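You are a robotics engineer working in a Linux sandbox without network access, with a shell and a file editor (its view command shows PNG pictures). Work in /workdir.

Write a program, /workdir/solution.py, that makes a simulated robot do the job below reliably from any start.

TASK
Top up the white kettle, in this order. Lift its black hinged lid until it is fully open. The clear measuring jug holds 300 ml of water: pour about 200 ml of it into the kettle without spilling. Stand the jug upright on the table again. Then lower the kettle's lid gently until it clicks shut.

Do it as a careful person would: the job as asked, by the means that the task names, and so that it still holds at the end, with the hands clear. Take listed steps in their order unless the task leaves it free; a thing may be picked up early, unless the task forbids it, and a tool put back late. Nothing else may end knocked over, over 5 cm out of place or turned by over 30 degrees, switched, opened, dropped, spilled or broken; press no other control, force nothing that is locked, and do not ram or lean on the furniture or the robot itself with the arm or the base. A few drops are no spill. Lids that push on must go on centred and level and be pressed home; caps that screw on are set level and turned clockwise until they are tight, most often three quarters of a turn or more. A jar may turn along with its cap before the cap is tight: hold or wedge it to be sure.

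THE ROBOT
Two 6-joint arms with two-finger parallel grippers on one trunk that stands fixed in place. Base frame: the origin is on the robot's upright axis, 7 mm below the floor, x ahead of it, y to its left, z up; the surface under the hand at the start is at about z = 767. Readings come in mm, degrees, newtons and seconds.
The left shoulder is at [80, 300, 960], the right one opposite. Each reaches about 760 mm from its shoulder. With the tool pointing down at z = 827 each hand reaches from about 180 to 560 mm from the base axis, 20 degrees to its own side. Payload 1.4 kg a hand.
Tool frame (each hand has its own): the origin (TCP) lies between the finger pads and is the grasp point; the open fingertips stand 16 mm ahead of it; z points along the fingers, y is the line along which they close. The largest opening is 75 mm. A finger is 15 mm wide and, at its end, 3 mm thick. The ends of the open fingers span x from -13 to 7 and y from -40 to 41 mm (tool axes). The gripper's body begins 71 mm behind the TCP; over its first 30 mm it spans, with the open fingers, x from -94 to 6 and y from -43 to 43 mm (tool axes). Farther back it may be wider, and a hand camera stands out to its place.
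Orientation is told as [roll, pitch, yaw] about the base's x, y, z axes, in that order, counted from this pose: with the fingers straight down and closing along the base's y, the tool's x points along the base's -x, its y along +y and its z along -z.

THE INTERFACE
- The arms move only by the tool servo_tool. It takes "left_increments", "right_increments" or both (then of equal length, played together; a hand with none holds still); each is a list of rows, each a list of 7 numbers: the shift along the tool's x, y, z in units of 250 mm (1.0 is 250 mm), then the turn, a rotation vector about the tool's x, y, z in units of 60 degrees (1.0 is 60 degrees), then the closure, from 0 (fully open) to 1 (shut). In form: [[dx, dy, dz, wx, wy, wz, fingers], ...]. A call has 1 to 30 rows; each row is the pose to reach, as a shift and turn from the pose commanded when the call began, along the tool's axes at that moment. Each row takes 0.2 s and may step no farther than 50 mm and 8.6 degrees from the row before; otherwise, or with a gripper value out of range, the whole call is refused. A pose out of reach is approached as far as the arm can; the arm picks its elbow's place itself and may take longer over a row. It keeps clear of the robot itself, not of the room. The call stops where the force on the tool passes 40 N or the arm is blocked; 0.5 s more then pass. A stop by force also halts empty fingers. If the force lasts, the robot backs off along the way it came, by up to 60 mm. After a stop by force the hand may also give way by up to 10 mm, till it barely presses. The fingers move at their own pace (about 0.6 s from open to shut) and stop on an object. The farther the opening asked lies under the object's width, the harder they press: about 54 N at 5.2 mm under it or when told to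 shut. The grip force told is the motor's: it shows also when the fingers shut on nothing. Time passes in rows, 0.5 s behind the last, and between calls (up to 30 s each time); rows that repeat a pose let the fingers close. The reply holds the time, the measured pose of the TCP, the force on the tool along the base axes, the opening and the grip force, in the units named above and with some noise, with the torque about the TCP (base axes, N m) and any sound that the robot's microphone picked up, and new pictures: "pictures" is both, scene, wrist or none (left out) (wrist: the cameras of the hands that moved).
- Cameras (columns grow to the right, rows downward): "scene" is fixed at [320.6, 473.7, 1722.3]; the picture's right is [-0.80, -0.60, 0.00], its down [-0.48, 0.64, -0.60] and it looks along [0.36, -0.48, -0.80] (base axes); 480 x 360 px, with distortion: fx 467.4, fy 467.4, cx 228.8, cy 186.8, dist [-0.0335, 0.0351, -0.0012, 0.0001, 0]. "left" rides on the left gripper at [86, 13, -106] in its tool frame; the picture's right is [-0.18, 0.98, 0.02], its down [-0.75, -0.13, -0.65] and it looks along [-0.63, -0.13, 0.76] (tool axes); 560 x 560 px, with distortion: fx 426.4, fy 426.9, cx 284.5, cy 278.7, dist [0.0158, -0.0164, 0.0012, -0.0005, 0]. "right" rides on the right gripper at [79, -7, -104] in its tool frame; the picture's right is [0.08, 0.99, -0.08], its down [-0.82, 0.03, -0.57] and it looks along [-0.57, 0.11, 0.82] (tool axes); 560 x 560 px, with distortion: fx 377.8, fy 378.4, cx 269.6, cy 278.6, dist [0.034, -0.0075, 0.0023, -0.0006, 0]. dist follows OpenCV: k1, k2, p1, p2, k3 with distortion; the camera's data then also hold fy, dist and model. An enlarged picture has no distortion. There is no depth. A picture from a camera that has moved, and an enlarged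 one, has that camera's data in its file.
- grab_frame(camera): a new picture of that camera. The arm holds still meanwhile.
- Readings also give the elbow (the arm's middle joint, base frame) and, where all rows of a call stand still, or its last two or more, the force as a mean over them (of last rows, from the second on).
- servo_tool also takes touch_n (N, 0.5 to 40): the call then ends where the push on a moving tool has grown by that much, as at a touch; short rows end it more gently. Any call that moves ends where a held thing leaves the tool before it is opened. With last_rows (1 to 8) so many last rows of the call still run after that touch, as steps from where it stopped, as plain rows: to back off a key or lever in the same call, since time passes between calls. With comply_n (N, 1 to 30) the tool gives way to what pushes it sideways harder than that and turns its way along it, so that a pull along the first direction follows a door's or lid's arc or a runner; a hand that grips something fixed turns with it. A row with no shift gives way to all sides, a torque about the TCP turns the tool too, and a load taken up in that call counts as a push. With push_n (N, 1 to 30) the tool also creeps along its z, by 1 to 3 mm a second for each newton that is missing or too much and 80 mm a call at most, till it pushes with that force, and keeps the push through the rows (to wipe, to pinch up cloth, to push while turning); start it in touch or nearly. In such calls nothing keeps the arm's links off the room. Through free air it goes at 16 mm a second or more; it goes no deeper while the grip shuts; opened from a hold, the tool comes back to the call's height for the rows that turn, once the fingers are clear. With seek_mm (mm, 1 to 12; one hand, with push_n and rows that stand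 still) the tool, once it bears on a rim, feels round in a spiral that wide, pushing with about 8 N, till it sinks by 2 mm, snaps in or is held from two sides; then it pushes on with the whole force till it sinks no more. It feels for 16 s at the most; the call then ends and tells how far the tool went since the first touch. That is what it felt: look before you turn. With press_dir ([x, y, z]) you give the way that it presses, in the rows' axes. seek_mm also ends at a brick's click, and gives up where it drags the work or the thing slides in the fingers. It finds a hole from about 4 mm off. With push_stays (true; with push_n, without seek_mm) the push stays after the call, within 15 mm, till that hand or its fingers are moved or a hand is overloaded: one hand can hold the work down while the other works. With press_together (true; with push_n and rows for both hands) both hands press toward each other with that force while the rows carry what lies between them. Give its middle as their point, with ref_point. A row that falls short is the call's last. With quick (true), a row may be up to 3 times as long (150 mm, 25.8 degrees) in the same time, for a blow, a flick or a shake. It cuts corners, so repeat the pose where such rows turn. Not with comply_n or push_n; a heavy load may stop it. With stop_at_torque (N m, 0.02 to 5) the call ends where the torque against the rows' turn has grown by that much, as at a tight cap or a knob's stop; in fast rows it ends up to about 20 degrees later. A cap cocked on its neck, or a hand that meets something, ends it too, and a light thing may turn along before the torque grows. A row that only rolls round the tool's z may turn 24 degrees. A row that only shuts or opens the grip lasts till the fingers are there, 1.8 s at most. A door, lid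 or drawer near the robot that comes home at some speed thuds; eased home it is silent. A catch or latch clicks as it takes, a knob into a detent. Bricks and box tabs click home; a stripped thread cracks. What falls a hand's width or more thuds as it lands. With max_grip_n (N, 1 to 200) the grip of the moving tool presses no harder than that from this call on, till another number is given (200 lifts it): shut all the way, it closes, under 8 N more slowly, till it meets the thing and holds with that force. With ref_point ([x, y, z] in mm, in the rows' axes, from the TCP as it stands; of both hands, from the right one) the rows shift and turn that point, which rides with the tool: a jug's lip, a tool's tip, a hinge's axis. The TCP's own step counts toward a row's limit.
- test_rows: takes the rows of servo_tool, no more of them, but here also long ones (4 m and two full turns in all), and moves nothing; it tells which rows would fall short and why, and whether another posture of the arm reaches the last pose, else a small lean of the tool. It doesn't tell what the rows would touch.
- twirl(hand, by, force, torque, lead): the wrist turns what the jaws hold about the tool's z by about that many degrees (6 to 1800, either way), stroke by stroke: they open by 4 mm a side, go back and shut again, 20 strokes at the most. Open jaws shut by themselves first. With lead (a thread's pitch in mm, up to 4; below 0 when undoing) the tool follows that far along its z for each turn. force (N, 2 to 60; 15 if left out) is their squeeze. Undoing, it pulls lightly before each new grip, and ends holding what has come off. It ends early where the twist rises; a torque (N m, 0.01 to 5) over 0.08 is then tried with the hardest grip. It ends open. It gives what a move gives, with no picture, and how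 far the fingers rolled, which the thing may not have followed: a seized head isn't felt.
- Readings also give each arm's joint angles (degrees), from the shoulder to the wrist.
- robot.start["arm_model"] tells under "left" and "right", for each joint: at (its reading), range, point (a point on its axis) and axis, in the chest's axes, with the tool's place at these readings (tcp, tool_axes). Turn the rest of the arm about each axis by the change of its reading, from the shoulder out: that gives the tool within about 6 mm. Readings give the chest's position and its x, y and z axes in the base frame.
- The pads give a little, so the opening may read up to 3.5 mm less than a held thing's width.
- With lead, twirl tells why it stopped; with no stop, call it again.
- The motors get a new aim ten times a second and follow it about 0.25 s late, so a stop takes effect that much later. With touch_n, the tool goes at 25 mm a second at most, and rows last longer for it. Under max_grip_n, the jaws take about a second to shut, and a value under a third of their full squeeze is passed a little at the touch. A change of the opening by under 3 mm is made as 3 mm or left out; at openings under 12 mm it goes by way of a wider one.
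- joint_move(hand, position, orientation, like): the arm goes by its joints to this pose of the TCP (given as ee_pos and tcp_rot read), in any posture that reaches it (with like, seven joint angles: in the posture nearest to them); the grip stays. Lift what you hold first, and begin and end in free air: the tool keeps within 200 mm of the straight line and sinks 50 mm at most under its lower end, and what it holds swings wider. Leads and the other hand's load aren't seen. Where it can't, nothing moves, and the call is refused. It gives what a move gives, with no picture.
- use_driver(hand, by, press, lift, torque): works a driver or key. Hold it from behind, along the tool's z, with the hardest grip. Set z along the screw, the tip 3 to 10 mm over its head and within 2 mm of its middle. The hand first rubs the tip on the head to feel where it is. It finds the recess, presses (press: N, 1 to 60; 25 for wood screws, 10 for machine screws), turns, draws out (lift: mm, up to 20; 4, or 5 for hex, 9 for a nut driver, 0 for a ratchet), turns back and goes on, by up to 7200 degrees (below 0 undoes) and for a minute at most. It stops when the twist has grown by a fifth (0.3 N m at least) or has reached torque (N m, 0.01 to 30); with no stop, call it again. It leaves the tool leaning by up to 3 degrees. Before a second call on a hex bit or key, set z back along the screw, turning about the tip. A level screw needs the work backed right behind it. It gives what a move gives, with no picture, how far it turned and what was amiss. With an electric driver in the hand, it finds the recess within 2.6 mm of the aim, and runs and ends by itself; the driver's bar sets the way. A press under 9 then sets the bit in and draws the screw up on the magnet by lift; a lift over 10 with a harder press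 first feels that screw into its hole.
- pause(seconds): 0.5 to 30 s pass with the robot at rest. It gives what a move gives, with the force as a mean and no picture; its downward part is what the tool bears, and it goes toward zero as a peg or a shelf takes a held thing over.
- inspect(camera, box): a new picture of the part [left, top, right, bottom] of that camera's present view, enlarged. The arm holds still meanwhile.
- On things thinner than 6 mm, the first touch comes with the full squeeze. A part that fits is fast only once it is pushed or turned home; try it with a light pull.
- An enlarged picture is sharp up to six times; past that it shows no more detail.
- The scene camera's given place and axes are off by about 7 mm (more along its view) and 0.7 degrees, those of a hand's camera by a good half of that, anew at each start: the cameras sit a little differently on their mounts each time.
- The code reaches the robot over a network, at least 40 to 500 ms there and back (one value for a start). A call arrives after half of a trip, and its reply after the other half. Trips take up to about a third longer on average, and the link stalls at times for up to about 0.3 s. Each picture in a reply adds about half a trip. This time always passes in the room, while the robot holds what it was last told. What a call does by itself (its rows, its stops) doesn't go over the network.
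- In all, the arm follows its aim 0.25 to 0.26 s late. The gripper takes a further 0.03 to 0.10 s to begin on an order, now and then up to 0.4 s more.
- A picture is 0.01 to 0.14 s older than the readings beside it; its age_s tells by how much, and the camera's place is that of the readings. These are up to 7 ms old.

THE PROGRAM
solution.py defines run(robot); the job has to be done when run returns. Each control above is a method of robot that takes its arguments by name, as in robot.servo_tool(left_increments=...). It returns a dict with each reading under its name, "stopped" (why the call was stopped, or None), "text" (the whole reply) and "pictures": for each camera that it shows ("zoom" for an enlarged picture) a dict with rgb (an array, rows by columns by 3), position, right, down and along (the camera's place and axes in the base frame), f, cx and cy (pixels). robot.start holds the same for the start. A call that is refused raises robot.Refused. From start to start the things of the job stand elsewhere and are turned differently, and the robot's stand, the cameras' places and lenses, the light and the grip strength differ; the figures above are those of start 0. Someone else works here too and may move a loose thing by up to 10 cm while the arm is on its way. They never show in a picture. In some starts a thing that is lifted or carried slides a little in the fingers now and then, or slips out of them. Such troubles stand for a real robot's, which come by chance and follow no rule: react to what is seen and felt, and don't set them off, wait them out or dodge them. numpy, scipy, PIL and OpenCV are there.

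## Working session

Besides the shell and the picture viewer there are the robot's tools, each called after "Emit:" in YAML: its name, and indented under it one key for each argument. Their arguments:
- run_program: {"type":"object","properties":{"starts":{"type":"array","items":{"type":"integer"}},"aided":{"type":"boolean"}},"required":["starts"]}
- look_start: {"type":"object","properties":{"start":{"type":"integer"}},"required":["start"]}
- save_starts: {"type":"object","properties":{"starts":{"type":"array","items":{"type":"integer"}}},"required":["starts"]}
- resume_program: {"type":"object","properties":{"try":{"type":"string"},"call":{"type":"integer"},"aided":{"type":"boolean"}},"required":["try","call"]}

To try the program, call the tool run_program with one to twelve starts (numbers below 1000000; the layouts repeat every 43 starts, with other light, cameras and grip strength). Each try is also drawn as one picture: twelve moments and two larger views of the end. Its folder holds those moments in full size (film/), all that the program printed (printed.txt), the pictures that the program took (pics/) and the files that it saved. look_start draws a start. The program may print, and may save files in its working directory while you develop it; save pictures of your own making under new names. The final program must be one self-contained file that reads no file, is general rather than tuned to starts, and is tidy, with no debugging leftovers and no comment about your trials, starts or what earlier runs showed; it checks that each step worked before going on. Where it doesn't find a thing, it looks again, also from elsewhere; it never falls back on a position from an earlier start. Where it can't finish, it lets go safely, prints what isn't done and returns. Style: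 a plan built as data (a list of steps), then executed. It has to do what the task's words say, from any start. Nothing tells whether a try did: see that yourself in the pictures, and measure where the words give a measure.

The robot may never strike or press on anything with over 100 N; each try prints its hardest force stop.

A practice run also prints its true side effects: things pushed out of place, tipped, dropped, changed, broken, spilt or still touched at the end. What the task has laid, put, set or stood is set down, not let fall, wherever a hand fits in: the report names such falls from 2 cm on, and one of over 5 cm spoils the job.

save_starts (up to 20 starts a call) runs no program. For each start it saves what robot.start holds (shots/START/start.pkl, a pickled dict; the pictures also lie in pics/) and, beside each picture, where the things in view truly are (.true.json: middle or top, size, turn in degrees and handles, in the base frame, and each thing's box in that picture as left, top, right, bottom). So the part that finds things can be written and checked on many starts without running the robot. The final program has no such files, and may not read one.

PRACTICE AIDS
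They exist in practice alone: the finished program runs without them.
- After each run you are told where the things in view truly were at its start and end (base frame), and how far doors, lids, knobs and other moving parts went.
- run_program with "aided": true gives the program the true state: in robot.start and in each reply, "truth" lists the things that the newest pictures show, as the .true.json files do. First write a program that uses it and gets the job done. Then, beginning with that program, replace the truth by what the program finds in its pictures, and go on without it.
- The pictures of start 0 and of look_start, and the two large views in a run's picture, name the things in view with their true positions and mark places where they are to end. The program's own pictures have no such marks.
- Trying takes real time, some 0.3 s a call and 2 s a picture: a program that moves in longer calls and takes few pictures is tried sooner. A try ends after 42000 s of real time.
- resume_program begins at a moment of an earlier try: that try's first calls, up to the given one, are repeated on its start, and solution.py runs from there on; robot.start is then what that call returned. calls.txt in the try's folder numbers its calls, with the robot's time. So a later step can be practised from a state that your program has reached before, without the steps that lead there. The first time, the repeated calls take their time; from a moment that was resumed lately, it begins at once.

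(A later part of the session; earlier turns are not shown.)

```bash
cd /workdir/dev && R=$(ls -d ../runs/*_start259918 | tail -1); echo $R; grep TIP $R/log.txt
```

```text
../runs/041_start259918
[15] TIP (-51, 0, 202) [-48.9   1.1 199.7] [-3.3  5.2  0.6] -0.0
[16] TIP (-48, 0, 192) [-47.5   1.9 193.7] [-5.1  6.1  3. ] -0.0
[17] TIP (-46, 0, 180) [-46.1   4.1 192.4] [-3.6  3.3  4.2] -0.0
[18] TIP (-34, 0, 180) [-34.9   5.2 187.4] [-3.1  4.1  2.4] -0.0
[19] TIP (-34, 0, 180) [-33.8   3.4 187.8] [-0.1  0.6  2.8] 1.0
[20] TIP (-34, 0, 183) [-38.6   5.7 192.5] [ 1.  -2.3  1.5] -0.0
[21] TIP (-34, 0, 186) [-40.5   3.3 195.1] [-1.6 -1.5  4. ] 0.3
[22] TIP (-34, 0, 187) [-39.3   1.6 197.8] [-3.6  0.7  4.3] 2.9
[23] TIP (-34, 0, 188) [-39.3   1.  199.7] [-3.1  1.3  3.9] 3.3
[24] TIP (-34, 0, 189) [-40.1   1.1 201. ] [-2.6  2.4  4.7] 4.4
[25] TIP (-34, 0, 190) [-41.    1.3 202.8] [-0.1 -2.1  4.9] 5.7
```

```bash
cd /workdir/dev && ls src && wc -l src/*.py && cat build.sh && cat src/80*.py
```

```text
00_head.py
10_geometry.py
20_kinematics.py
30_things.py
35_outlines.py
40_vision.py
50_belief.py
55_eyes.py
60_room.py
62_ways.py
70_arm.py
80_job.py
90_plan.py
   22 src/00_head.py
   74 src/10_geometry.py
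   75 src/20_kinematics.py
   88 src/30_things.py
  160 src/35_outlines.py
  132 src/40_vision.py
  124 src/50_belief.py
  170 src/55_eyes.py
   95 src/60_room.py
  161 src/62_ways.py
  111 src/70_arm.py
  384 src/80_job.py
   48 src/90_plan.py
 1644 total
# build.sh [final | trialfile]
cd /workdir/dev; python - "$1" <<'P'
import glob,sys
s='\n\n\n'.join(open(f).read().strip('\n') for f in sorted(glob.glob('src/*.py')))+'\n'
if sys.argv[1]!='final':s+=open('tail.py').read()+(open(sys.argv[1]).read() if sys.argv[1] else '')
compile(s,'s','exec');open('/workdir/solution.py','w').write(s)
P
# ---------------------------------------------------------------- the steps

REST = {hand: np.radians([-10 * side, -40, 95, 75, 0, 70 * side]) for hand, side in SIDE.items()}
EMPTY_JUG_N = 1.7


class Job:
    """The actions and checks that the plan is made of."""

    def __init__(self, robot):
        self.belief = Belief(robot.start)
        self.eyes = Eyes(robot, self.belief)
        self.arms = {hand: Arm(robot, self.belief, hand) for hand in SIDE}
        self.arm = self.arms["left"]  # the one at work
        self.twisted = 0  # how far the kettle has been turned
        self.heading = 0  # of the pour, in the kettle's frame
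        self.water_at_first = self.water_before_pour = None

    @property
    def room(self):
        return Room.of(self.belief)

    @property
    def resting_room(self):
        return self.room._replace(arms={hand: chain(hand, REST[hand]) for hand in SIDE})

    @property
    def kettle(self):
        return self.belief.frame("kettle")

    @property
    def water(self):
        return volume_at(self.belief["level"])

    @property
    def poured(self):
        return self.water_before_pour - self.water if self.water_before_pour else 0

    @property
    def clicked(self):
        return any("click" in arm.sounds for arm in self.arms.values())

    @property
    def has_jug(self):
        return self.belief.holder and 0.8 < self.belief.gaps[self.arm.hand] < 16

    def bearing_jug(self, water=None):
        """The force and its point with which the hand carries the jug, if it does."""
        if not self.belief.holder:
            return {}
        weight = EMPTY_JUG_N + 0.0098 * np.asarray(self.water if water is None else water)
        return {"force": weight[..., None] * UP, "point": apply(self.room.hold, (2, 0, 48))}

    # ---- getting about

    def travel(self, joints, gap=None):
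        way = self.room.route(self.arm.hand, self.arm.joints, joints, max(self.arm.gap, gap or 0))
        self.arm.trim = np.zeros(6)
        self.arm.pass_through(way, STEADY if self.belief.holder else BRISK, gap, **self.bearing_jug())

    def travel_to(self, tool, gap=None):
        joints, spare = inverse(self.arm.hand, tool)
        if spare < 0:
            raise Setback(f"the {self.arm.hand} arm doesn't reach its goal")
        self.travel(joints, gap)

    def rest(self):
        if not self.hands_are_clear():
            self.travel(REST[self.arm.hand], FULL_GAP)

    def hands_are_clear(self):
        return all(norm(arm.joints - REST[hand]) < 0.2 for hand, arm in self.arms.items())

    def choose(self, ways, what):
        """Take the best of the ways that are open with both arms at rest, and put its arm to work."""
        way = best_way(ways(self.resting_room), what)
        self.work_with(way.hand or self.arm.hand)
        return way.choice

    def work_with(self, hand):
        if hand != self.arm.hand:
            self.rest()
            self.arm = self.arms[hand]

    def raise_arms(self):
        """Go straight up at first, with the fingers together so that they hook nothing."""
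        for hand, arm in self.arms.items():
            arm.grip(15)
            arm.rise(110)
            arm.pass_through([arm.joints - np.radians([0, 25, 0, 0, 0, 0]), REST[hand]], BRISK, FULL_GAP)

    # ---- looking

    def face(self, middle, distance, joints):
        hand = self.arm.hand
        ways = viewing_ways(self.room, hand, self.belief.mounts[hand], middle, distance, joints)
        self.travel_to(*best_way(ways, "a place to look from").choice, FULL_GAP)

    def find(self, name):
        """Search with the scene camera, and then with the hands' cameras from several places."""
        if self.eyes.search(name, "scene"):
            return
        for hand, x, y in (("left", 500, -150), ("right", 500, 150), ("right", 720, -150), ("right", 600, -550)):
            self.work_with(hand)
            self.face((x, y, self.belief["table"] + 70), 560, REST[hand])
            if self.eyes.search(name, hand) or self.eyes.search(name, "scene"):
                return
        raise Setback(f"the {name} is nowhere to be seen")

    def find_things(self):
        self.find("kettle")
        self.find("jug")

    def things_are_found(self):
        return self.room.known

    def watch(self, name):
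        """Make sure that a thing is still where it was, and measure it."""
        before, eyes, hand = self.belief.frame(name), self.eyes, self.arm.hand
        if not (eyes.from_afar("scene", name) | eyes.from_hand(hand, name) or eyes.from_afar(OTHER[hand], name)):
            raise Setback(f"the {name} doesn't show where it stood")
        if (abs(six_of(inv(before) @ self.belief.frame(name))) > [35, 35, 35, 15, 15, 15]).any():
            raise Setback(f"the {name} has moved")

    def look_at(self, name, joints):
        """Look at the whole of a thing, with the arm not far from some joint angles."""
        self.face(apply(self.belief.frame(name), LOOKS[name].middle), 2.3 * LOOKS[name].size, joints)
        self.watch(name)

    def learn_offsets(self, name, joints):
        """Look at a thing in unlike postures, as long as it's unsure how far the joints are off."""
        for sign in np.sign(joints[5]) * np.array([-1, 1]):
            if self.belief.spread(self.arm.hand + " offset").max() > 0.55:
                self.look_at(name, np.r_[joints[:4], 0, sign * 1.2])

    def gauge(self, name, part, guesses):
        """Measure the lid's angle or the water's level afresh."""
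        self.face(apply(self.belief.frame(name), LOOKS[name].middle), 2.3 * LOOKS[name].size, self.arm.joints)
        views = self.eyes.both_views(self.arm.hand, name)
        self.eyes.settle(name, views, part, guesses, 3)
        if not any([self.eyes.track(name, camera, view) for camera, view in views.items()]):
            raise Setback(f"the {name} doesn't show where it stood")
        return self.belief[part]

    def approach(self, name, hover, gap):
        """Come to a pose in a thing's frame, and measure the thing from there."""
        joints = inverse(self.arm.hand, self.belief.frame(name) @ hover)[0]
        self.learn_offsets(name, joints)
        self.look_at(name, joints)
        self.travel_to(self.belief.frame(name) @ hover, gap)
        self.watch(name)

    # ---- the kettle

    def take_knob(self, heading, slope):
        grip = lid_pose(self.belief["lid"]) @ on_knob(heading, slope)
        self.approach("kettle", shift(z=35) @ grip, 55)
        self.arm.reach(self.kettle @ grip)
        self.arm.grip(0)
        if not 12 < self.belief.gaps[self.arm.hand] < 30:
            raise Setback("the fingers missed the knob")
        return inv(self.kettle) @ self.arm.tool

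    def leave_knob(self):
        self.arm.relax()
        self.arm.grip(55)
        self.arm.rise(40)

    def twist_kettle(self, heading, slope, twist):
        grip = self.take_knob(heading, slope)
        x, y, yaw = self.belief["kettle"]
        self.arm.follow(self.kettle @ about("z", np.linspace(0, twist + 3 * np.sign(twist), 12)) @ grip, (12, 3))
        self.belief.suppose("kettle", [x, y, yaw + twist], [10, 10, 8])
        self.twisted += twist
        self.leave_knob()
        self.look_at("kettle", self.arm.joints)
        self.twisted += self.belief["kettle"][2] - yaw - twist

    def turn_kettle(self):
        choice = self.choose(twisting_ways, "the kettle")
        if choice:
            self.twist_kettle(*choice)

    def turn_kettle_back(self):
        if not self.kettle_is_back():
            self.twist_kettle(*self.choose(lambda room: knob_ways(room, -self.twisted), "the knob"), -self.twisted)

    def lift_lid(self):
        """Lever the lid out of its catch with a fingertip in the spout, then raise it along its arc."""
        heading, side, last_slope = self.choose(fork_ways, "the lid")
        self.approach("kettle", fork(heading, side, (-66, 0, 220), 45, FULL_GAP), FULL_GAP)
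        tips = [(-51, 0, 202), (-48, 0, 192), (-46, 0, 180), (-34, 0, 180), (-34, 0, 180), (-34, 0, 183), (-34, 0, 186)]
        lever = self.kettle @ fork(heading, side, tips, [45, 45, 45, 45, 35, 25, 15], FULL_GAP)
        self.arm.reach(lever[0], spot=(1, -side * FULL_GAP / 2, 16))
        self.arm.follow(lever[1:])
        self.belief.doubt = self.belief.loosened({"kettle": [4, 4, 3]})
        self.arm.follow(self.kettle @ fork_on_lid(heading, side, last_slope, [8, 14, 22], FULL_GAP))
        angles, gaps = np.linspace(22, 89, 12), np.linspace(FULL_GAP, 60, 12)
        arc = self.kettle @ fork_on_lid(heading, side, last_slope, angles, gaps)
        if arc[0, 2, 3] - self.arm.tool[2, 3] > 24:
            self.arm.follow(lever[[-1, 3, 0]])
            raise Setback("the lid's catch didn't give")
        self.arm.follow(arc, (9, 3), gap=60)
        self.belief.suppose("lid", LID_OPEN, 2)
        self.arm.trim = np.zeros(6)
        back = np.array([(0, 0, 2), (-8, 0, 10), (-60, 0, 15)]) @ self.kettle[:3, :3].T
        self.arm.follow(pose(place=back) @ self.arm.tool, (10, 3))

    def lower_lid(self):
        """Draw the lid out of its upright rest, and let it down on a finger until it lies on its catch."""
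        heading, side, slope = self.choose(fork_ways, "the lid")
        hook, gaps = fork_over_lid(heading, side, slope)
        self.approach("kettle", shift(-25, 0, 24) @ hook[0], gaps[0])
        self.arm.reach(self.kettle @ shift(z=16) @ hook[0], spot=(1, side * gaps[0] / 2, 16))
        self.arm.follow(self.kettle @ shift(z=-4) @ hook[0])
        self.arm.follow(self.kettle @ shift(z=-4) @ hook, gap=gaps[-1])
        self.arm.follow(self.kettle @ fork_on_lid(heading, side, slope, [52, 44, 36], np.array([41, 50, 60])), gap=60)
        for arm in self.arms.values():
            arm.sounds = ""
        tips = [(-30, 0, 194), (-38, 0, 191), (-50, 0, 196), (-66, 0, 220)]
        way_out = fork(heading, side, tips, [22, 34, 40, 40], 60)
        self.arm.follow(self.kettle @ np.vstack([fork_on_lid(heading, side, slope, [28, 20, 12], 60), way_out]), (4, 2))
        self.belief.suppose("lid", 3, 2)
        self.belief.doubt = self.belief.loosened({"kettle": [3, 3, 2]})

    def press_lid(self):
        """Hold the knob and bear down on it, harder and harder, until the catch clicks."""
        self.take_knob(*self.choose(lambda room: knob_ways(room, 0), "the knob"))
        joints = inverse(self.arm.hand, shift(z=-3) @ self.arm.tool)[0]
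        self.arm.trim = np.zeros(6)
        for newtons in (10, 17, 23, 28):
            self.arm.pass_through(joints, (14, 3), force=-newtons * UP)
            if self.clicked:
                break
        self.belief.suppose("lid", 1, 2)
        self.arm.pass_through(joints, (14, 3))
        self.leave_knob()

    def lid_is_open(self):
        return self.gauge("kettle", "lid", LID_GUESSES) > LID_OPEN - 6

    def lid_is_down(self):
        return self.gauge("kettle", "lid", LID_GUESSES) < 12

    def lid_is_shut(self):
        return self.clicked and self.gauge("kettle", "lid", LID_GUESSES) < 6

    def kettle_is_back(self):
        return abs(self.twisted) < 15

    # ---- the jug

    def sees_held_jug(self, in_haste=False):
        """Measure how the jug sits in the fingers. Tells whether it showed."""
        eyes, hand = self.eyes, self.arm.hand
        self.belief.doubt = self.belief.loosened({"hold": CREEP, hand + " play": PLAY})
        views = eyes.both_views(hand, "jug")
        if not in_haste:
            eyes.follow_slide(views)
        seen = eyes.track("jug", hand, views[hand])
        return eyes.track("jug", "scene", views["scene"], may_have_slid=not seen) or seen

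    def watch_held_jug(self):
        if not (self.has_jug and self.sees_held_jug()):
            raise Setback("the jug doesn't show in the hand")

    def lift_jug(self, grip):
        self.approach("jug", shift(z=42) @ grip, PINCH_GAP)
        self.water_at_first = self.water_at_first or self.water
        self.arm.reach(self.belief.frame("jug") @ grip)
        self.arm.grip(0)
        self.belief.took_jug(self.arm.hand)
        if not self.has_jug:
            raise Setback("the fingers missed the jug's wall")
        self.arm.trim = np.zeros(6)
        self.arm.follow(shift(z=[0, 42]) @ self.arm.tool, (10, 2), **self.bearing_jug())
        self.watch_held_jug()

    def put_jug(self, place):
        """Stand the jug at a place, let go once the table bears it, and draw the fingers out."""
        def tool(height):
            return shift(z=self.belief["table"] - place[2, 3] + height) @ place @ inv(self.room.hold)

        self.travel_to(tool(40))
        self.watch_held_jug()
        self.arm.reach(tool(16), lever=2, **self.bearing_jug())
        self.arm.follow(tool(-6), (4, 1), **self.bearing_jug())
        self.arm.follow(tool(-3), (8, 2))
        self.let_jug_go()

    def let_jug_go(self):
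        self.arm.relax()
        self.arm.grip(PINCH_GAP)
        self.belief.left_jug()
        self.arm.rise(46)

    def bring_jug(self):
        """Stand the jug anew where it can't be taken for pouring as it stands."""
        for _ in range(3):
            room = self.resting_room
            pours = serving_costs(room)
            as_it_stands = min(way.cost for way in serving_ways(room, pours))
            if as_it_stands < SHIFTING_COST + 0.5:
                return
            self.rest()
            ways = [Way(as_it_stands, None, None), *shifting_ways(room, pours, self.free_places())]
            choice = self.choose(lambda room: ways, "the jug")
            if not choice:
                return
            self.lift_jug(choice[0])
            self.put_jug(choice[1])
            self.look_at("jug", self.arm.joints)

    def free_places(self):
        """Where the jug stands, and bare places close by or toward the robot and the kettle."""
        jug = self.belief.stand("jug")[:3, 3]
        goals = np.array([*SHOULDER.values(), self.kettle[:3, 3], self.kettle[:3, 3] - (250, 0, 0)])
        farther = np.multiply.outer([110, 175, 240], unit((goals - jug) * (1, 1, 0))).reshape(-1, 3)
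        places = jug + np.vstack([polar(50, np.arange(0, 360, 45), 0), farther])
        return np.vstack([jug, places[self.eyes.bare_table("scene", places)]])

    def take_jug(self):
        self.lift_jug(*self.choose(lambda room: serving_ways(room, serving_costs(room)), "the jug"))

    def pouring(self, tilt):
        return self.kettle @ tipped(self.heading, tilt) @ inv(self.room.hold)

    def aim_jug(self):
        """Bring the jug's lip over the kettle's mouth, tipped nearly so far that the water runs."""
        hand, dry = self.arm.hand, tilt_keeping(self.water) - 9.5
        costs, headings = pouring_costs(self.room, hand, inv(self.room.hold)[None])
        self.heading, = best_way([cheapest(hand, costs, headings)], "the kettle's mouth").choice
        self.travel_to(self.pouring(35))
        self.watch_held_jug()
        self.watch("kettle")
        self.arm.follow(self.pouring(np.linspace(35, dry, 5)), STEADY, **self.bearing_jug())
        self.eyes.from_hand(hand, "kettle")
        self.watch_held_jug()
        self.arm.reach(self.pouring(dry), spot=apply(self.room.hold, LIP), lever=3, **self.bearing_jug())

    def pour(self):
        """Pour most of what is due, see how far the jug really leans, and tip it on for the rest.

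        The flow is kept up throughout, since a trickle would run down the jug's wall.
        """
        self.water_before_pour = self.water_before_pour or self.water
        goal = self.water_before_pour - POURED_ML
        tilts = np.linspace(tilt_of(self.belief.frame("jug")), tilt_keeping(goal), 8)
        down, back = self.pouring(tilts), self.pouring(np.linspace(tilts[-1], 35, 6))
        try:
            self.arm.follow(down, (9, 2.5), **self.bearing_jug(np.minimum(kept_at(tilts - 3), self.water)))
            self.sees_held_jug(in_haste=True)
            more = tilts[-1] + OVERTILT - tilt_of(self.belief.frame("jug"))
            self.belief.suppose("level", level_of(goal), 3)
            last = self.pouring(tilt_of(down[-1] @ self.room.hold) + more)
            self.arm.follow(last, wait=0.4, **self.bearing_jug(goal + 40))
        finally:
            self.arm.follow(back, (24, 5), **self.bearing_jug())

    def stand_jug(self):
        self.put_jug(*best_way(standing_ways(self.room, self.arm.hand, self.free_places()), "the table").choice)

    def enough_is_poured(self):
        """See that the jug stands upright, and read from it how much has gone."""
        self.gauge("jug", "level", self.belief["level"] + np.array([0, -6, 6]))
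        return self.poured > POURED_ML - ABOUT_ML

    # ---- after a setback

    def let_go(self):
        """Put down what is held, and draw the hand back."""
        if self.has_jug:
            self.stand_jug()
        else:
            if self.belief.holder:
                self.belief.left_jug()
            self.arm.relax()
            self.arm.grip(max(self.arm.gap, PINCH_GAP))
            self.arm.rise(45)
        self.rest()

    def recover(self):
        self.let_go()
        self.find_things()
```

```bash
cd /workdir/dev && cat src/62*.py && cat tr1.py
```

```text
# ---------------------------------------------------------------- ways to work the lid and the jug

Way = namedtuple("Way", "cost hand choice")
SHIFTING_COST = 2.5
TWISTING_COST = 2.5


def best_way(ways, what):
    way = min(ways, key=lambda way: way.cost, default=Way(np.inf, None, None))
    if np.isinf(way.cost):
        raise Setback(f"no arm reaches {what}")
    return way


def cheapest(hand, costs, *choices):
    return Way(costs.min(), hand, [choice[costs.argmin()] for choice in choices])


def fork(heading, side, tip, slope, gap):
    """Tool pose in the kettle's frame with one finger above the other, and the lower one's tip at a point."""
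    return (pose(place=tip) @ about("y", slope) @ about("z", heading) @ FORWARD @ about("z", 90 * side)
            @ shift(-1, side * gap / 2, -16))


def fork_on_lid(heading, side, last_slope, angles, gap):
    """Tool poses with the lower finger under the lid's front edge."""
    slope = np.interp(angles, [0, LID_OPEN], [0, 1]) * (last_slope - 15) + 15
    return fork(heading, side, apply(lid_pose(angles), (-25, 0, 191)), slope, gap)


def fork_over_lid(heading, side, slope):
    """Tool poses and gaps with which the upper finger hooks the open lid and draws it onto the lower one."""
    angles = np.linspace(LID_OPEN, 58, 7)
    gaps = np.linspace(26 / np.cos(np.radians(LID_OPEN - slope)), 32, 7)
    return fork(heading, side, apply(lid_pose(angles), (-36, 0, 208)), slope, -gaps), gaps


def fork_ways(room):
    swing, side, last_slope = grid(np.arange(-60, 16, 5), [1, -1], [15, 25, 35, 45])
    heading, column = swing * side, np.s_[:, None]
    lever = fork(heading[column], side[column], [(-70, 0, 222), (-34, 0, 184)], 45, FULL_GAP)
    arc = fork_on_lid(heading[column], side[column], last_slope[column], [0, 45, 90, 85], 60)
    paths = np.concatenate([lever, shift(z=[0, 0, 0, 20]) @ arc], 1)
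    awkward = ((swing + 18) / 26) ** 2 + ((45 - last_slope) / 20) ** 2
    for hand in SIDE:
        strain = room._replace(lid=0).strain(hand, room.kettle @ paths, FULL_GAP, "kettle")
        yield cheapest(hand, strain + awkward, heading, side, last_slope)


def on_knob(heading, slope):
    """Tool pose in the lid's frame that takes the knob from two sides."""
    return shift(*KNOB) @ about("z", heading) @ about("y", slope) @ FORWARD @ shift(4, 0, -4)


def knob_ways(room, twist):
    heading, slope = grid(np.arange(0, 360, 10), [25, 30, 37, 45, 55, 70])
    grips = about("z", [0, twist / 2, twist]) @ on_knob(heading, slope)[:, None]
    paths = room.kettle @ np.concatenate([grips, shift(z=35) @ grips], 1)
    for hand in SIDE:
        yield cheapest(hand, room.strain(hand, paths, 55, "kettle") + (70 - slope) / 40, heading, slope)


def pinch(around, lean, flip):
    """Tool pose in the jug's frame with one finger inside its wall and one outside.

    A finger is a flat wedge; it dips in until it is 50 mm wide at the rim.
    """
    back, front = np.tan(np.radians([lean, lean - 44.4]))
    depth = np.clip(50 / (back - front), 18, 48)
    return (about("z", around) @ shift(57, 0, 145) @ about("y", 3) @ shift(0, flip * depth * (back + front) / 2, -depth)
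            @ about("x", lean * flip) @ about("z", 90 * flip) @ about("y", 180) @ shift(-7, 0, -28))


AROUND, LEAN, FLIP = grid(np.r_[-145:-39:15, 40:146:15], [-15, 0, 15, 30, 45, 58, 65, 70, 75], [1, -1])
PINCHES = pinch(AROUND, LEAN, FLIP)
PINCH_COSTS = ((LEAN - 22) / 30) ** 4 + (abs(AROUND) > 135)
POURING_COSTS = np.where((abs(AROUND) < 135) & (LEAN < 60), 3 * (abs(LEAN - 22) > 30), np.inf)  # a shallow pinch lets it swing


def tipped(heading, tilt):
    """Pose in the kettle's frame of the jug as it pours toward a heading."""
    tilt = np.asarray(tilt, float)
    aim = -18 - 14 * np.sin(np.radians(heading)) ** 2  # from the side, the jug must pass before the open lid
    back, high = np.interp(tilt, [35, 50], [60, 10]), np.interp(tilt, [35, 50, 75], [240, 242, 224])
    return shift(aim) @ about("z", heading + 180) @ shift(back, 0, high) @ about("y", -tilt) @ shift(*-LIP)


def pouring_costs(room, hand, grips):
    """For each grip on the jug: the strain of its best pour, and that pour's heading."""
    headings = np.arange(-100, 101, 10)
    which, heading = grid(np.arange(len(grips)), headings)
    paths = room.kettle @ tipped(heading[:, None], [35, 50, 64, 78]) @ grips[which, None]
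    costs = room._replace(lid=LID_OPEN, hold=inv(grips[which, None])).strain(hand, paths, 4) + (heading / 120) ** 4
    costs = costs.reshape(len(grips), -1)
    return costs.min(1), headings[costs.argmin(1)]


def picking_costs(room, hand, jugs, wanted):
    """For each pose of the jug (rows), the cost of taking it with each of the wanted pinches (columns)."""
    costs = np.full((len(jugs), len(PINCHES)), np.inf)
    for row, jug in zip(costs, jugs):
        paths = shift(z=[0, 42]) @ jug @ PINCHES[wanted, None]
        row[wanted] = room._replace(jug=jug).strain(hand, paths, PINCH_GAP, "jug") + PINCH_COSTS[wanted]
    return costs


def serving_costs(room):
    """For each hand, the cost of pouring with each pinch."""
    return {hand: pouring_costs(room, hand, PINCHES)[0] + POURING_COSTS for hand in SIDE}


def serving_ways(room, pours):
    for hand, pour in pours.items():
        yield cheapest(hand, picking_costs(room, hand, [room.jug], np.isfinite(pour))[0] + pour, PINCHES)


def shifting_ways(room, pours, places):
    """Ways to stand the jug anew: where it can be taken for pouring, or else nearer to such a pose."""
    place, yaw = grid(np.arange(len(places)), np.arange(-180, 180, 20))
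    jugs = pose(room.jug[:3, :3], places[place]) @ about("z", yaw)
    clear = from_kettle(apply(inv(room.kettle) @ jugs, JUG_BALLS[:, :3]), room.lid).min(1)
    free = clear > min(35, clear[(place == 0) & (yaw == 0)][0] - 3)
    jugs, yaw = jugs[free], yaw[free]
    serve = np.min([(picking_costs(room, hand, jugs, pour < 6) + pour).min(1) for hand, pour in pours.items()], 0)
    apart = norm(jugs[:, None, :3, 3] - jugs[:, :3, 3], axis=-1) / 60 + abs(wrap(yaw[:, None] - yaw)) / 90
    ahead = (serve + apart + SHIFTING_COST * (apart > 0)).min(1) + norm(jugs[:, :3, 3] - room.jug[:3, 3], axis=1) / 200
    for hand in SIDE:
        take = picking_costs(room, hand, [room.jug], np.isfinite(PINCH_COSTS))[0]
        costs = take + picking_costs(room, hand, jugs, np.isfinite(take)) + (ahead + abs(yaw) / 200)[:, None]
        jug, grip = np.unravel_index(costs.argmin(), costs.shape)
        yield Way(costs.min() + SHIFTING_COST, hand, (PINCHES[grip], jugs[jug]))


def standing_ways(room, hand, places):
    """Poses, near to where it stood, in which the carried jug can be stood."""
    place, yaw = grid(np.arange(len(places)), np.arange(-60, 61, 10))
    jugs = pose(room.jug[:3, :3], places[place]) @ about("z", yaw)
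    strain = room.strain(hand, shift(z=[0, 42]) @ jugs[:, None] @ inv(room.hold), PINCH_GAP, "table")
    yield cheapest(hand, strain + norm(places[place] - room.jug[:3, 3], axis=1) / 12 + abs(yaw) / 10, jugs)


def twisting_ways(room):
    """Ways to turn the kettle by its knob, or to leave it, so that its lid and its mouth are within reach."""
    for twist in (0, 20, -20, 40, -40, 60, -60, 80, -80, 100, -100):
        turned = room._replace(kettle=room.kettle @ about("z", twist))
        cost = min(way.cost for way in fork_ways(turned)) + min(pour.min() for pour in serving_costs(turned).values())
        if not twist:
            yield Way(cost, None, None)
            if cost < TWISTING_COST + 1:
                return
        for way in knob_ways(room, twist):
            yield Way(cost + TWISTING_COST + abs(twist) / 50 + way.cost / 2, way.hand, (*way.choice, twist))


def viewing_ways(room, hand, mount, middle, distance, joints):
    """Tool poses, near to some joint angles, from which the hand's camera sees a point above its fingers."""
    heading, slope, roll = grid(np.arange(0, 360, 15), [20, 35, 50], np.arange(0, 360, 20))
    tools = (pose(place=middle) @ about("z", heading) @ about("y", slope) @ FORWARD @ about("z", roll)
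             @ shift(z=-distance) @ about("x", -13) @ inv(mount))
    costs = 3 * room.strain(hand, tools[:, None] @ shift(z=[0, 25]), FULL_GAP)
    yield cheapest(hand, costs + norm(inverse(hand, tools)[0] - joints, axis=1), tools)
def trial(robot):
    self=job=restore(robot,'036_start259918/state10');e=job.eyes;B=job.belief
    heading, side, last_slope = self.choose(fork_ways, "the lid")
    self.approach("kettle", fork(heading, side, (-66, 0, 220), 45, FULL_GAP), FULL_GAP)
    tips = [(-51, 0, 202), (-48, 0, 192), (-46, 0, 180), (-34, 0, 180), (-34, 0, 180), (-34, 0, 183), (-34, 0, 186), (-34, 0, 187), (-34, 0, 188), (-34, 0, 189), (-34, 0, 190)]
    lever = self.kettle @ fork(heading, side, tips, [45, 45, 45, 45, 35, 25, 15, 11, 7, 3, -1], FULL_GAP);spot=(1, -side * FULL_GAP / 2, 16)
    self.arm.reach(lever[0], spot=spot)
    for t,T in zip(tips,lever):
        self.arm.follow(T);log('TIP',t,apply(inv(self.kettle)@self.arm.tool,spot),np.array(robot.last['left_ft_force'])@self.kettle[:3,:3],TR['kettle lid']['now'])
```

```bash
cd /workdir/dev && cat src/00*.py src/10*.py src/20*.py src/30*.py src/60*.py
```

```text
"""Top up the kettle: lift its lid, pour 200 ml from the jug, put the jug back, shut the lid.

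Lengths are in mm. Angles are in degrees, except joint angles, which are in radians.
A pose is a 4 x 4 matrix; most functions also take stacks of them.
"""
from collections import namedtuple
from heapq import heappop, heappush

import cv2
import numpy as np
from numpy.linalg import inv, norm
from scipy.spatial.transform import Rotation

FILLED_ML = 300
POURED_ML = 200
ABOUT_ML = 25
TABLE_ABOUT = 762
PINCH_GAP = 40


class Setback(Exception):
    """A step didn't work out."""
# ---------------------------------------------------------------- geometry

UP = np.array([0., 0., 1.])


def turn(vector):
    """Rotation matrix of a rotation vector."""
    vector = np.asarray(vector, float)
    matrices = Rotation.from_rotvec(vector.reshape(-1, 3), degrees=True).as_matrix()
    return matrices.reshape(vector.shape + (3,))


def turn_vector(matrix):
    return Rotation.from_matrix(matrix.reshape(-1, 3, 3)).as_rotvec(degrees=True).reshape(matrix.shape[:-1])


def pose(rotation=np.eye(3), place=(0, 0, 0)):
    rotation, place = np.asarray(rotation, float), np.asarray(place, float)
    result = np.zeros(np.broadcast_shapes(rotation.shape[:-2], place.shape[:-1]) + (4, 4))
    result[..., :3, :3], result[..., :3, 3], result[..., 3, 3] = rotation, place, 1
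    return result


def shift(x=0, y=0, z=0):
    return pose(place=np.stack(np.broadcast_arrays(x, y, z), -1))


def about(axis, angle):
    return pose(turn(np.asarray(angle, float)[..., None] * np.eye(3)["xyz".index(axis)]))


def nudge(six):
    """Pose made of a shift and a rotation vector."""
    return pose(turn(six[..., 3:]), six[..., :3])


def six_of(frame):
    return np.concatenate([frame[..., :3, 3], turn_vector(frame[..., :3, :3])], -1)


def apply(frame, points):
    points = np.asarray(points, float)
    place = frame[..., :3, 3] if points.ndim == 1 else frame[..., None, :3, 3]
    return points @ np.swapaxes(frame[..., :3, :3], -1, -2) + place


def unit(vector):
    return vector / (norm(vector, axis=-1, keepdims=True) + 1e-12)


def wrap(angle):
    return (angle + 180) % 360 - 180


def bearing(vector):
    return np.degrees(np.arctan2(vector[..., 1], vector[..., 0]))


def tilt_of(frame):
    return np.degrees(np.arccos(np.clip(frame[..., 2, 2], -1, 1)))


def between(start, end, mm, degrees):
    """Poses on the straight way from start (left out) to end, no farther apart than given."""
    spin = turn_vector(end[:3, :3] @ start[:3, :3].T)
    way = end[:3, 3] - start[:3, 3]
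    count = int(max(norm(way) / mm, norm(spin) / degrees)) + 1
    part = np.arange(1, count + 1)[:, None] / count
    return pose(turn(spin * part) @ start[:3, :3], start[:3, 3] + way * part)


def grid(*axes):
    """Every combination of the given values, as one flat array for each axis."""
    return [values.ravel() for values in np.meshgrid(*axes, indexing="ij")]
# ---------------------------------------------------------------- the arms' geometry

SIDE = {"left": 1, "right": -1}
OTHER = {"left": "right", "right": "left"}
SHOULDER = {hand: np.array([60., 300 * side, 960]) for hand, side in SIDE.items()}
LOWEST = np.radians([-140, -88, 2, -88, -88, -118])
HIGHEST = np.radians([140, 118, 175, 88, 88, 118])
FULL_GAP = 75
FORWARD = pose([[0, 0, 1], [0, 1, 0], [-1, 0, 0]])  # fingers along x, closing along y, camera below

# Balls (x, y, z, radius) in the tool frame that cover the gripper and its camera.
GRIPPER_BALLS = np.array([(x, y, -77, 19) for x in (-78, -44, -10) for y in (-42, 0, 42)]
                         + [(-44, 0, -108, 33), (-44, 0, -138, 33), (10, 0, -120, 12), (45, 0, -120, 12),
                            (88, 0, -118, 24)], float)
# The same for one finger, with y counted outward from its pad.
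FINGER_BALLS = np.array([(-1, 2, 8, 7), (-14, 3, -5, 7), (0, 5, -18, 7), (-30, 5, -20, 7), (-3, 10, -45, 11),
                         (-28, 10, -45, 11), (-55, 8, -45, 10), (-85, 6, -56, 9)], float)
TOUCHING_BALLS = 10  # so many of an arm's balls, from the first on, may touch what it works on


def chain(hand, joints):
    """Tool pose, the joints' middles from the shoulder outward, and the axis of the fifth joint."""
    q = [np.asarray(joints, float)[..., i, None] for i in range(6)]
    out = np.cos(q[0]) * [1, 0, 0] + np.sin(q[0]) * [0, 1, 0]

    def leaning(angle):
        return np.sin(angle) * out + np.cos(angle) * UP

    shoulder = SHOULDER[hand] + 20 * out
    elbow = shoulder + 264 * leaning(q[1])
    wrist = elbow + 245 * leaning(q[1] + q[2]) + 60 * leaning(q[1] + q[2] - np.pi / 2)
    bend = q[1] + q[2] + q[3]
    knuckle = wrist + 74 * leaning(bend)
    z = np.cos(q[4]) * leaning(bend) + np.sin(q[4]) * np.cross(UP, out)
    axis = leaning(bend + np.pi / 2)
    x = np.cos(q[5]) * axis + np.sin(q[5]) * np.cross(z, axis)
    tool = pose(np.stack([x, np.cross(z, x), z], -1), knuckle + 166.3 * z + 44 * x)
    return tool, (shoulder, elbow, wrist, knuckle), axis


def forward(hand, joints):
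    return chain(hand, joints)[0]


def inverse(hand, tool):
    """Joint angles for a tool pose, and the degrees left to the nearest limit (below 0: out of reach)."""
    x, z = tool[..., :3, 0], tool[..., :3, 2]
    knuckle = tool[..., :3, 3] - 166.3 * z - 44 * x - SHOULDER[hand]
    q1 = np.arctan2(knuckle[..., 1], knuckle[..., 0])
    c, s = np.cos(q1), np.sin(q1)
    bend = (np.arctan2(z[..., 0] * c + z[..., 1] * s, z[..., 2]) + 0.5) % (2 * np.pi) - 0.5
    q5 = np.arcsin(np.clip(z[..., 1] * c - z[..., 0] * s, -1, 1))
    axis = np.stack([np.cos(bend) * c, np.cos(bend) * s, -np.sin(bend)], -1)
    q6 = np.arctan2((np.cross(z, axis) * x).sum(-1), (axis * x).sum(-1))
    out = np.hypot(knuckle[..., 0], knuckle[..., 1]) - 20 - 74 * np.sin(bend)
    high = knuckle[..., 2] - 74 * np.cos(bend)
    forearm = np.hypot(245, 60)
    cosine = (out ** 2 + high ** 2 - 264 ** 2 - forearm ** 2) / (2 * 264 * forearm)
    fold = np.arccos(np.clip(cosine, -1, 1))
    q2 = np.arctan2(out, high) - np.arctan2(forearm * np.sin(fold), 264 + forearm * np.cos(fold))
    q3 = fold + np.arctan2(60, 245)
    joints = np.stack([q1, q2, q3, bend - q2 - q3, q5, q6], -1)
    spare = np.minimum(joints - LOWEST, HIGHEST - joints).min(-1)
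    return joints, np.degrees(np.minimum(spare, np.where(cosine < 1, fold / 2, 1 - cosine)))


def arm_balls(hand, joints, gap):
    """Middles and radii of balls that cover an arm, from its fingertips on."""
    tool, (shoulder, elbow, wrist, knuckle), axis = chain(hand, joints)
    finger = FINGER_BALLS + [0, gap / 2, 0, 0]
    local = np.vstack([np.stack([finger, finger * [1, -1, 1, 1]], 1).reshape(-1, 4), GRIPPER_BALLS])
    links = [knuckle, knuckle - 55 * axis, wrist - 30 * axis, (shoulder + elbow) / 2]
    links += [wrist + (elbow - wrist) * part for part in (0, 0.2, 0.45, 0.7, 1)]
    middles = np.concatenate([apply(tool, local[:, :3]), np.stack(links, -2)], -2)
    return middles, np.r_[local[:, 3], [40] * len(links)]
# ---------------------------------------------------------------- the kettle and the jug
# Each has its frame on the table under its axis, with x toward its handle.

LID_OPEN = 82
KNOB = np.array([-13., 0, 219])
LIP = np.array([-71., 0, 144])
JUG_FLOOR = 4.2
OUTFLOW_RADIUS = 65.4  # a little short of the lip, for the water stands that much higher while it runs
OVERTILT = 2.3  # makes up for the water that has no time to run out in a brief pour

JUG_BALLS = np.array([(r * np.cos(a), r * np.sin(a), z, 8) for a in np.radians(np.arange(0, 360, 30))
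                      for r, z in ((45, 8), (47, 50), (49, 95), (52, 138))]
                     + [(-66, 0, 140, 5), (-53, 0, 117, 6), (86, 0, 125, 14), (90, 0, 85, 14), (89, 0, 40, 14)])


def lid_pose(angle):
    return shift(61, 0, 198) @ about("y", angle) @ shift(-61, 0, -198)


def jug_inside(z):
    return 48.4 + 0.0615 * z


def volume_at(level):
    """Millilitres in the upright jug, as its scale tells them."""
    return np.pi * (jug_inside(level) ** 3 - jug_inside(JUG_FLOOR) ** 3) / (3 * 0.0615) / 1000


def level_of(volume):
    levels = np.arange(JUG_FLOOR, LIP[2])
    return np.interp(volume, volume_at(levels), levels)


def kept_at(tilt):
    """Millilitres that stay in the jug when it is tipped toward its spout."""
    z = np.arange(JUG_FLOOR + 0.5, LIP[2])
    surface = (LIP[2] - z) / np.tan(np.radians(np.asarray(tilt)[..., None])) - OUTFLOW_RADIUS
    wet = np.arccos(np.clip(-surface / jug_inside(z), -1, 1))
    return (jug_inside(z) ** 2 * (wet - np.sin(2 * wet) / 2)).sum(-1) / 1000


def tilt_keeping(volume):
    tilts = np.arange(88, 30, -0.5)
    return np.interp(volume, kept_at(tilts), tilts)


def from_rod(points, start, end, radius):
    start, way = np.array(start), np.subtract(end, start)
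    part = np.clip((points - start) @ way / (way @ way + 1e-9), 0, 1)
    return norm(points - start - part[..., None] * way, axis=-1) - radius


def from_drum(points, radius, bottom, top):
    side = np.hypot(points[..., 0], points[..., 1]) - radius
    end = np.maximum(bottom - points[..., 2], points[..., 2] - top)
    return np.hypot(np.maximum(side, 0), np.maximum(end, 0)) + np.minimum(np.maximum(side, end), 0)


def from_kettle(points, lid):
    """Distance of points in its frame from the kettle."""
    on_lid = apply(inv(lid_pose(lid)), points)
    return np.minimum.reduce([
        from_drum(points, np.clip(81.5 - 0.11 * points[..., 2], 60, 80), 0, 195),
        from_rod(points, (-56, 0, 160), (-70, 0, 189), 8),
        from_rod(points, (60, 0, 177), (115, 0, 178), 12),
        from_rod(points, (120, 0, 172), (128, 0, 50), 12),
        from_rod(points, (124, 0, 46), (75, 0, 33), 12),
        from_rod(points, (40, -69, 18), (58, -100, 18), 20),
        np.maximum(from_drum(on_lid, 60, 189, 202), -43 - on_lid[..., 0]),
        norm(on_lid - KNOB, axis=-1) - 12])


def from_jug(points):
    """Distance of points in its frame from the jug."""
    return np.minimum.reduce([
        from_drum(points, 60, 0, 145),
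        from_rod(points, (-64, 0, 138), (88, 0, 127), 10),
        from_rod(points, (92, 0, 122), (90, 0, 36), 12)])


def from_trunk(points):
    """Distance of points from the robot's mast, its shoulders and the plate that these stand on."""
    points = np.concatenate([points[..., :1], abs(points[..., 1:])], -1)
    return np.minimum.reduce([
        from_rod(points, (0, 0, 0), (0, 0, 1800), 60),
        from_rod(points, (73, 300, 0), (73, 300, 960), 55),
        from_rod(points, (50, 0, 823), (50, 375, 823), 45),
        from_rod(points, (128, 0, 823), (128, 375, 823), 45)])
# ---------------------------------------------------------------- keeping clear


class Room(namedtuple("Room", "kettle lid jug hold arms known")):
    """What the arms must keep clear of. Hold is the jug's pose in the tool frame while it is carried, else None."""

    @classmethod
    def of(cls, belief):
        hold = inv(belief.frame(belief.holder)) @ belief.frame("jug") if belief.holder else None
        arms = {hand: chain(hand, belief.true_joints(hand)) for hand in SIDE}
        return cls(belief.frame("kettle"), belief["lid"], belief.stand("jug"), hold, arms, len(belief.found) == 2)

    def from_unknown(self, points):
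        """How far points are from where other things may stand: behind and beside the kettle and the jug."""
        flat, kettle, jug = points[..., :2], self.kettle[:2, 3], self.jug[:2, 3]
        left, right = (SHOULDER[hand][:2] for hand in SIDE)
        lanes = [(left, right, 420), (left, kettle, 290), (right, kettle, 290),
                 (left, jug, 165), (right, jug, 165), (kettle, jug, 165)] if self.known else []
        above = points[..., 2] - self.kettle[2, 3] - 280
        return np.maximum.reduce([above] + [-from_rod(flat, *lane) for lane in lanes])

    def from_other_arm(self, hand, points):
        tool, (_, *links), _ = self.arms[OTHER[hand]]
        links += [apply(tool, (-20, 0, -40)), apply(tool, (70, 0, -118))]
        return np.minimum.reduce([from_rod(points, start, end, 65) for start, end in zip(links, links[1:])])

    def clearance(self, hand, joints, gap, touched=None):
        """The least distance of an arm and its load from anything, but for its fingers from the thing touched."""
        middles, radii = arm_balls(hand, joints, gap)
        from_table = middles[..., 2] - self.kettle[2, 3] - radii
        if self.hold is not None:
            load = apply(forward(hand, joints) @ self.hold, JUG_BALLS[:, :3])
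            middles, radii = np.concatenate([middles, load], -2), np.r_[radii, JUG_BALLS[:, 3]]
            if touched != "table":
                from_table = middles[..., 2] - self.kettle[2, 3] - radii
        apart = {"kettle": from_kettle(apply(inv(self.kettle), middles), self.lid), "trunk": from_trunk(middles),
                 "arm": self.from_other_arm(hand, middles), "unknown": self.from_unknown(middles)}
        if self.hold is None:
            apart["jug"] = from_jug(apply(inv(self.jug), middles))
        if touched in apart:
            apart[touched][..., :TOUCHING_BALLS] = np.inf
            apart[touched][..., :2 * len(FINGER_BALLS) + len(GRIPPER_BALLS)] += 12  # the hand is guided by sight here
        return np.minimum((np.minimum.reduce(list(apart.values())) - radii).min(-1), from_table.min(-1))

    def strain(self, hand, tools, gap, touched=None):
        """How tight each of some paths (rows of tool poses) is: 0 if roomy, infinite if it can't be done."""
        joints, spare = inverse(hand, tools)
        spare, clear = spare.min(-1), np.zeros(len(tools))
        fit = spare > 1
        if fit.any():
            room = self._replace(hold=self.hold[fit]) if np.ndim(self.hold) > 2 else self
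            clear[fit] = room.clearance(hand, joints[fit], gap, touched).min(-1)
        return np.where(clear > 3, (np.maximum(16 - spare, 0) / 6) ** 2 + (np.maximum(22 - clear, 0) / 9) ** 2, np.inf)

    def route(self, hand, start, end, gap):
        """Joint angles to pass through on a free way, with a carried jug tipped too little to spill."""
        def free(joints, roomy):
            tools = forward(hand, joints)
            wanted = np.minimum((least + 0.15 * norm(tools[:, None, :3, 3] - ends[:, :3, 3], axis=-1)).min(1), roomy)
            upright = self.hold is None or tilt_of(tools @ self.hold) < max(tilt_of(ends @ self.hold).max() + 4, 30)
            return upright & (self.clearance(hand, joints, gap) >= wanted)

        least = np.minimum(self.clearance(hand, np.array([start, end]), gap) - 3, 30)
        ends = forward(hand, np.array([start, end]))
        if self.hold is not None:
            straight, spare = inverse(hand, between(*ends @ self.hold, 15, 5) @ inv(self.hold))
            if spare.min() > 3 and free(straight, 25).all():
                return straight
        random = np.random.default_rng(0)
        for count, roomy in ((120, 30), (250, 20), (300, 10)):
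            aside = random.normal([-30, 0, 50, 0, 0, 0], [70, 70, 60, 8, 8, 18], (3000, 6))
            aside *= random.uniform(0.2, 2.6, (3000, 1))
            tools = forward(hand, start + random.random((3000, 1)) * (end - start))
            stops, spare = inverse(hand, pose(turn(aside[:, 3:]) @ tools[:, :3, :3], tools[:, :3, 3] + aside[:, :3]))
            stops = np.vstack([start, end, stops[(spare > 6) & free(stops, roomy)][:count]])
            way = shortest_way(stops, lambda joints: free(joints, roomy))
            if way is not None:
                return way
        raise Setback(f"the {hand} arm finds no free way")


def shortest_way(stops, free):
    """The stops on the shortest free way from the first stop (left out) to the second, if there is one."""
    lengths = norm(stops[:, None] - stops, axis=-1) + 0.1 * (1 - np.eye(len(stops)))
    queue, reached = [(0, 0, [0, 0])], set()
    while queue:
        _, length, way = heappop(queue)
        if way[-1] in reached or not free(np.linspace(*stops[way[-2:]], 24)).all():
            continue
        if way[-1] == 1:
            return stops[way[2:]]
        reached.add(way[-1])
        for stop, so_far in enumerate(length + lengths[way[-1]]):
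            heappush(queue, (so_far + lengths[stop, 1], so_far, way + [stop]))
    return None
```

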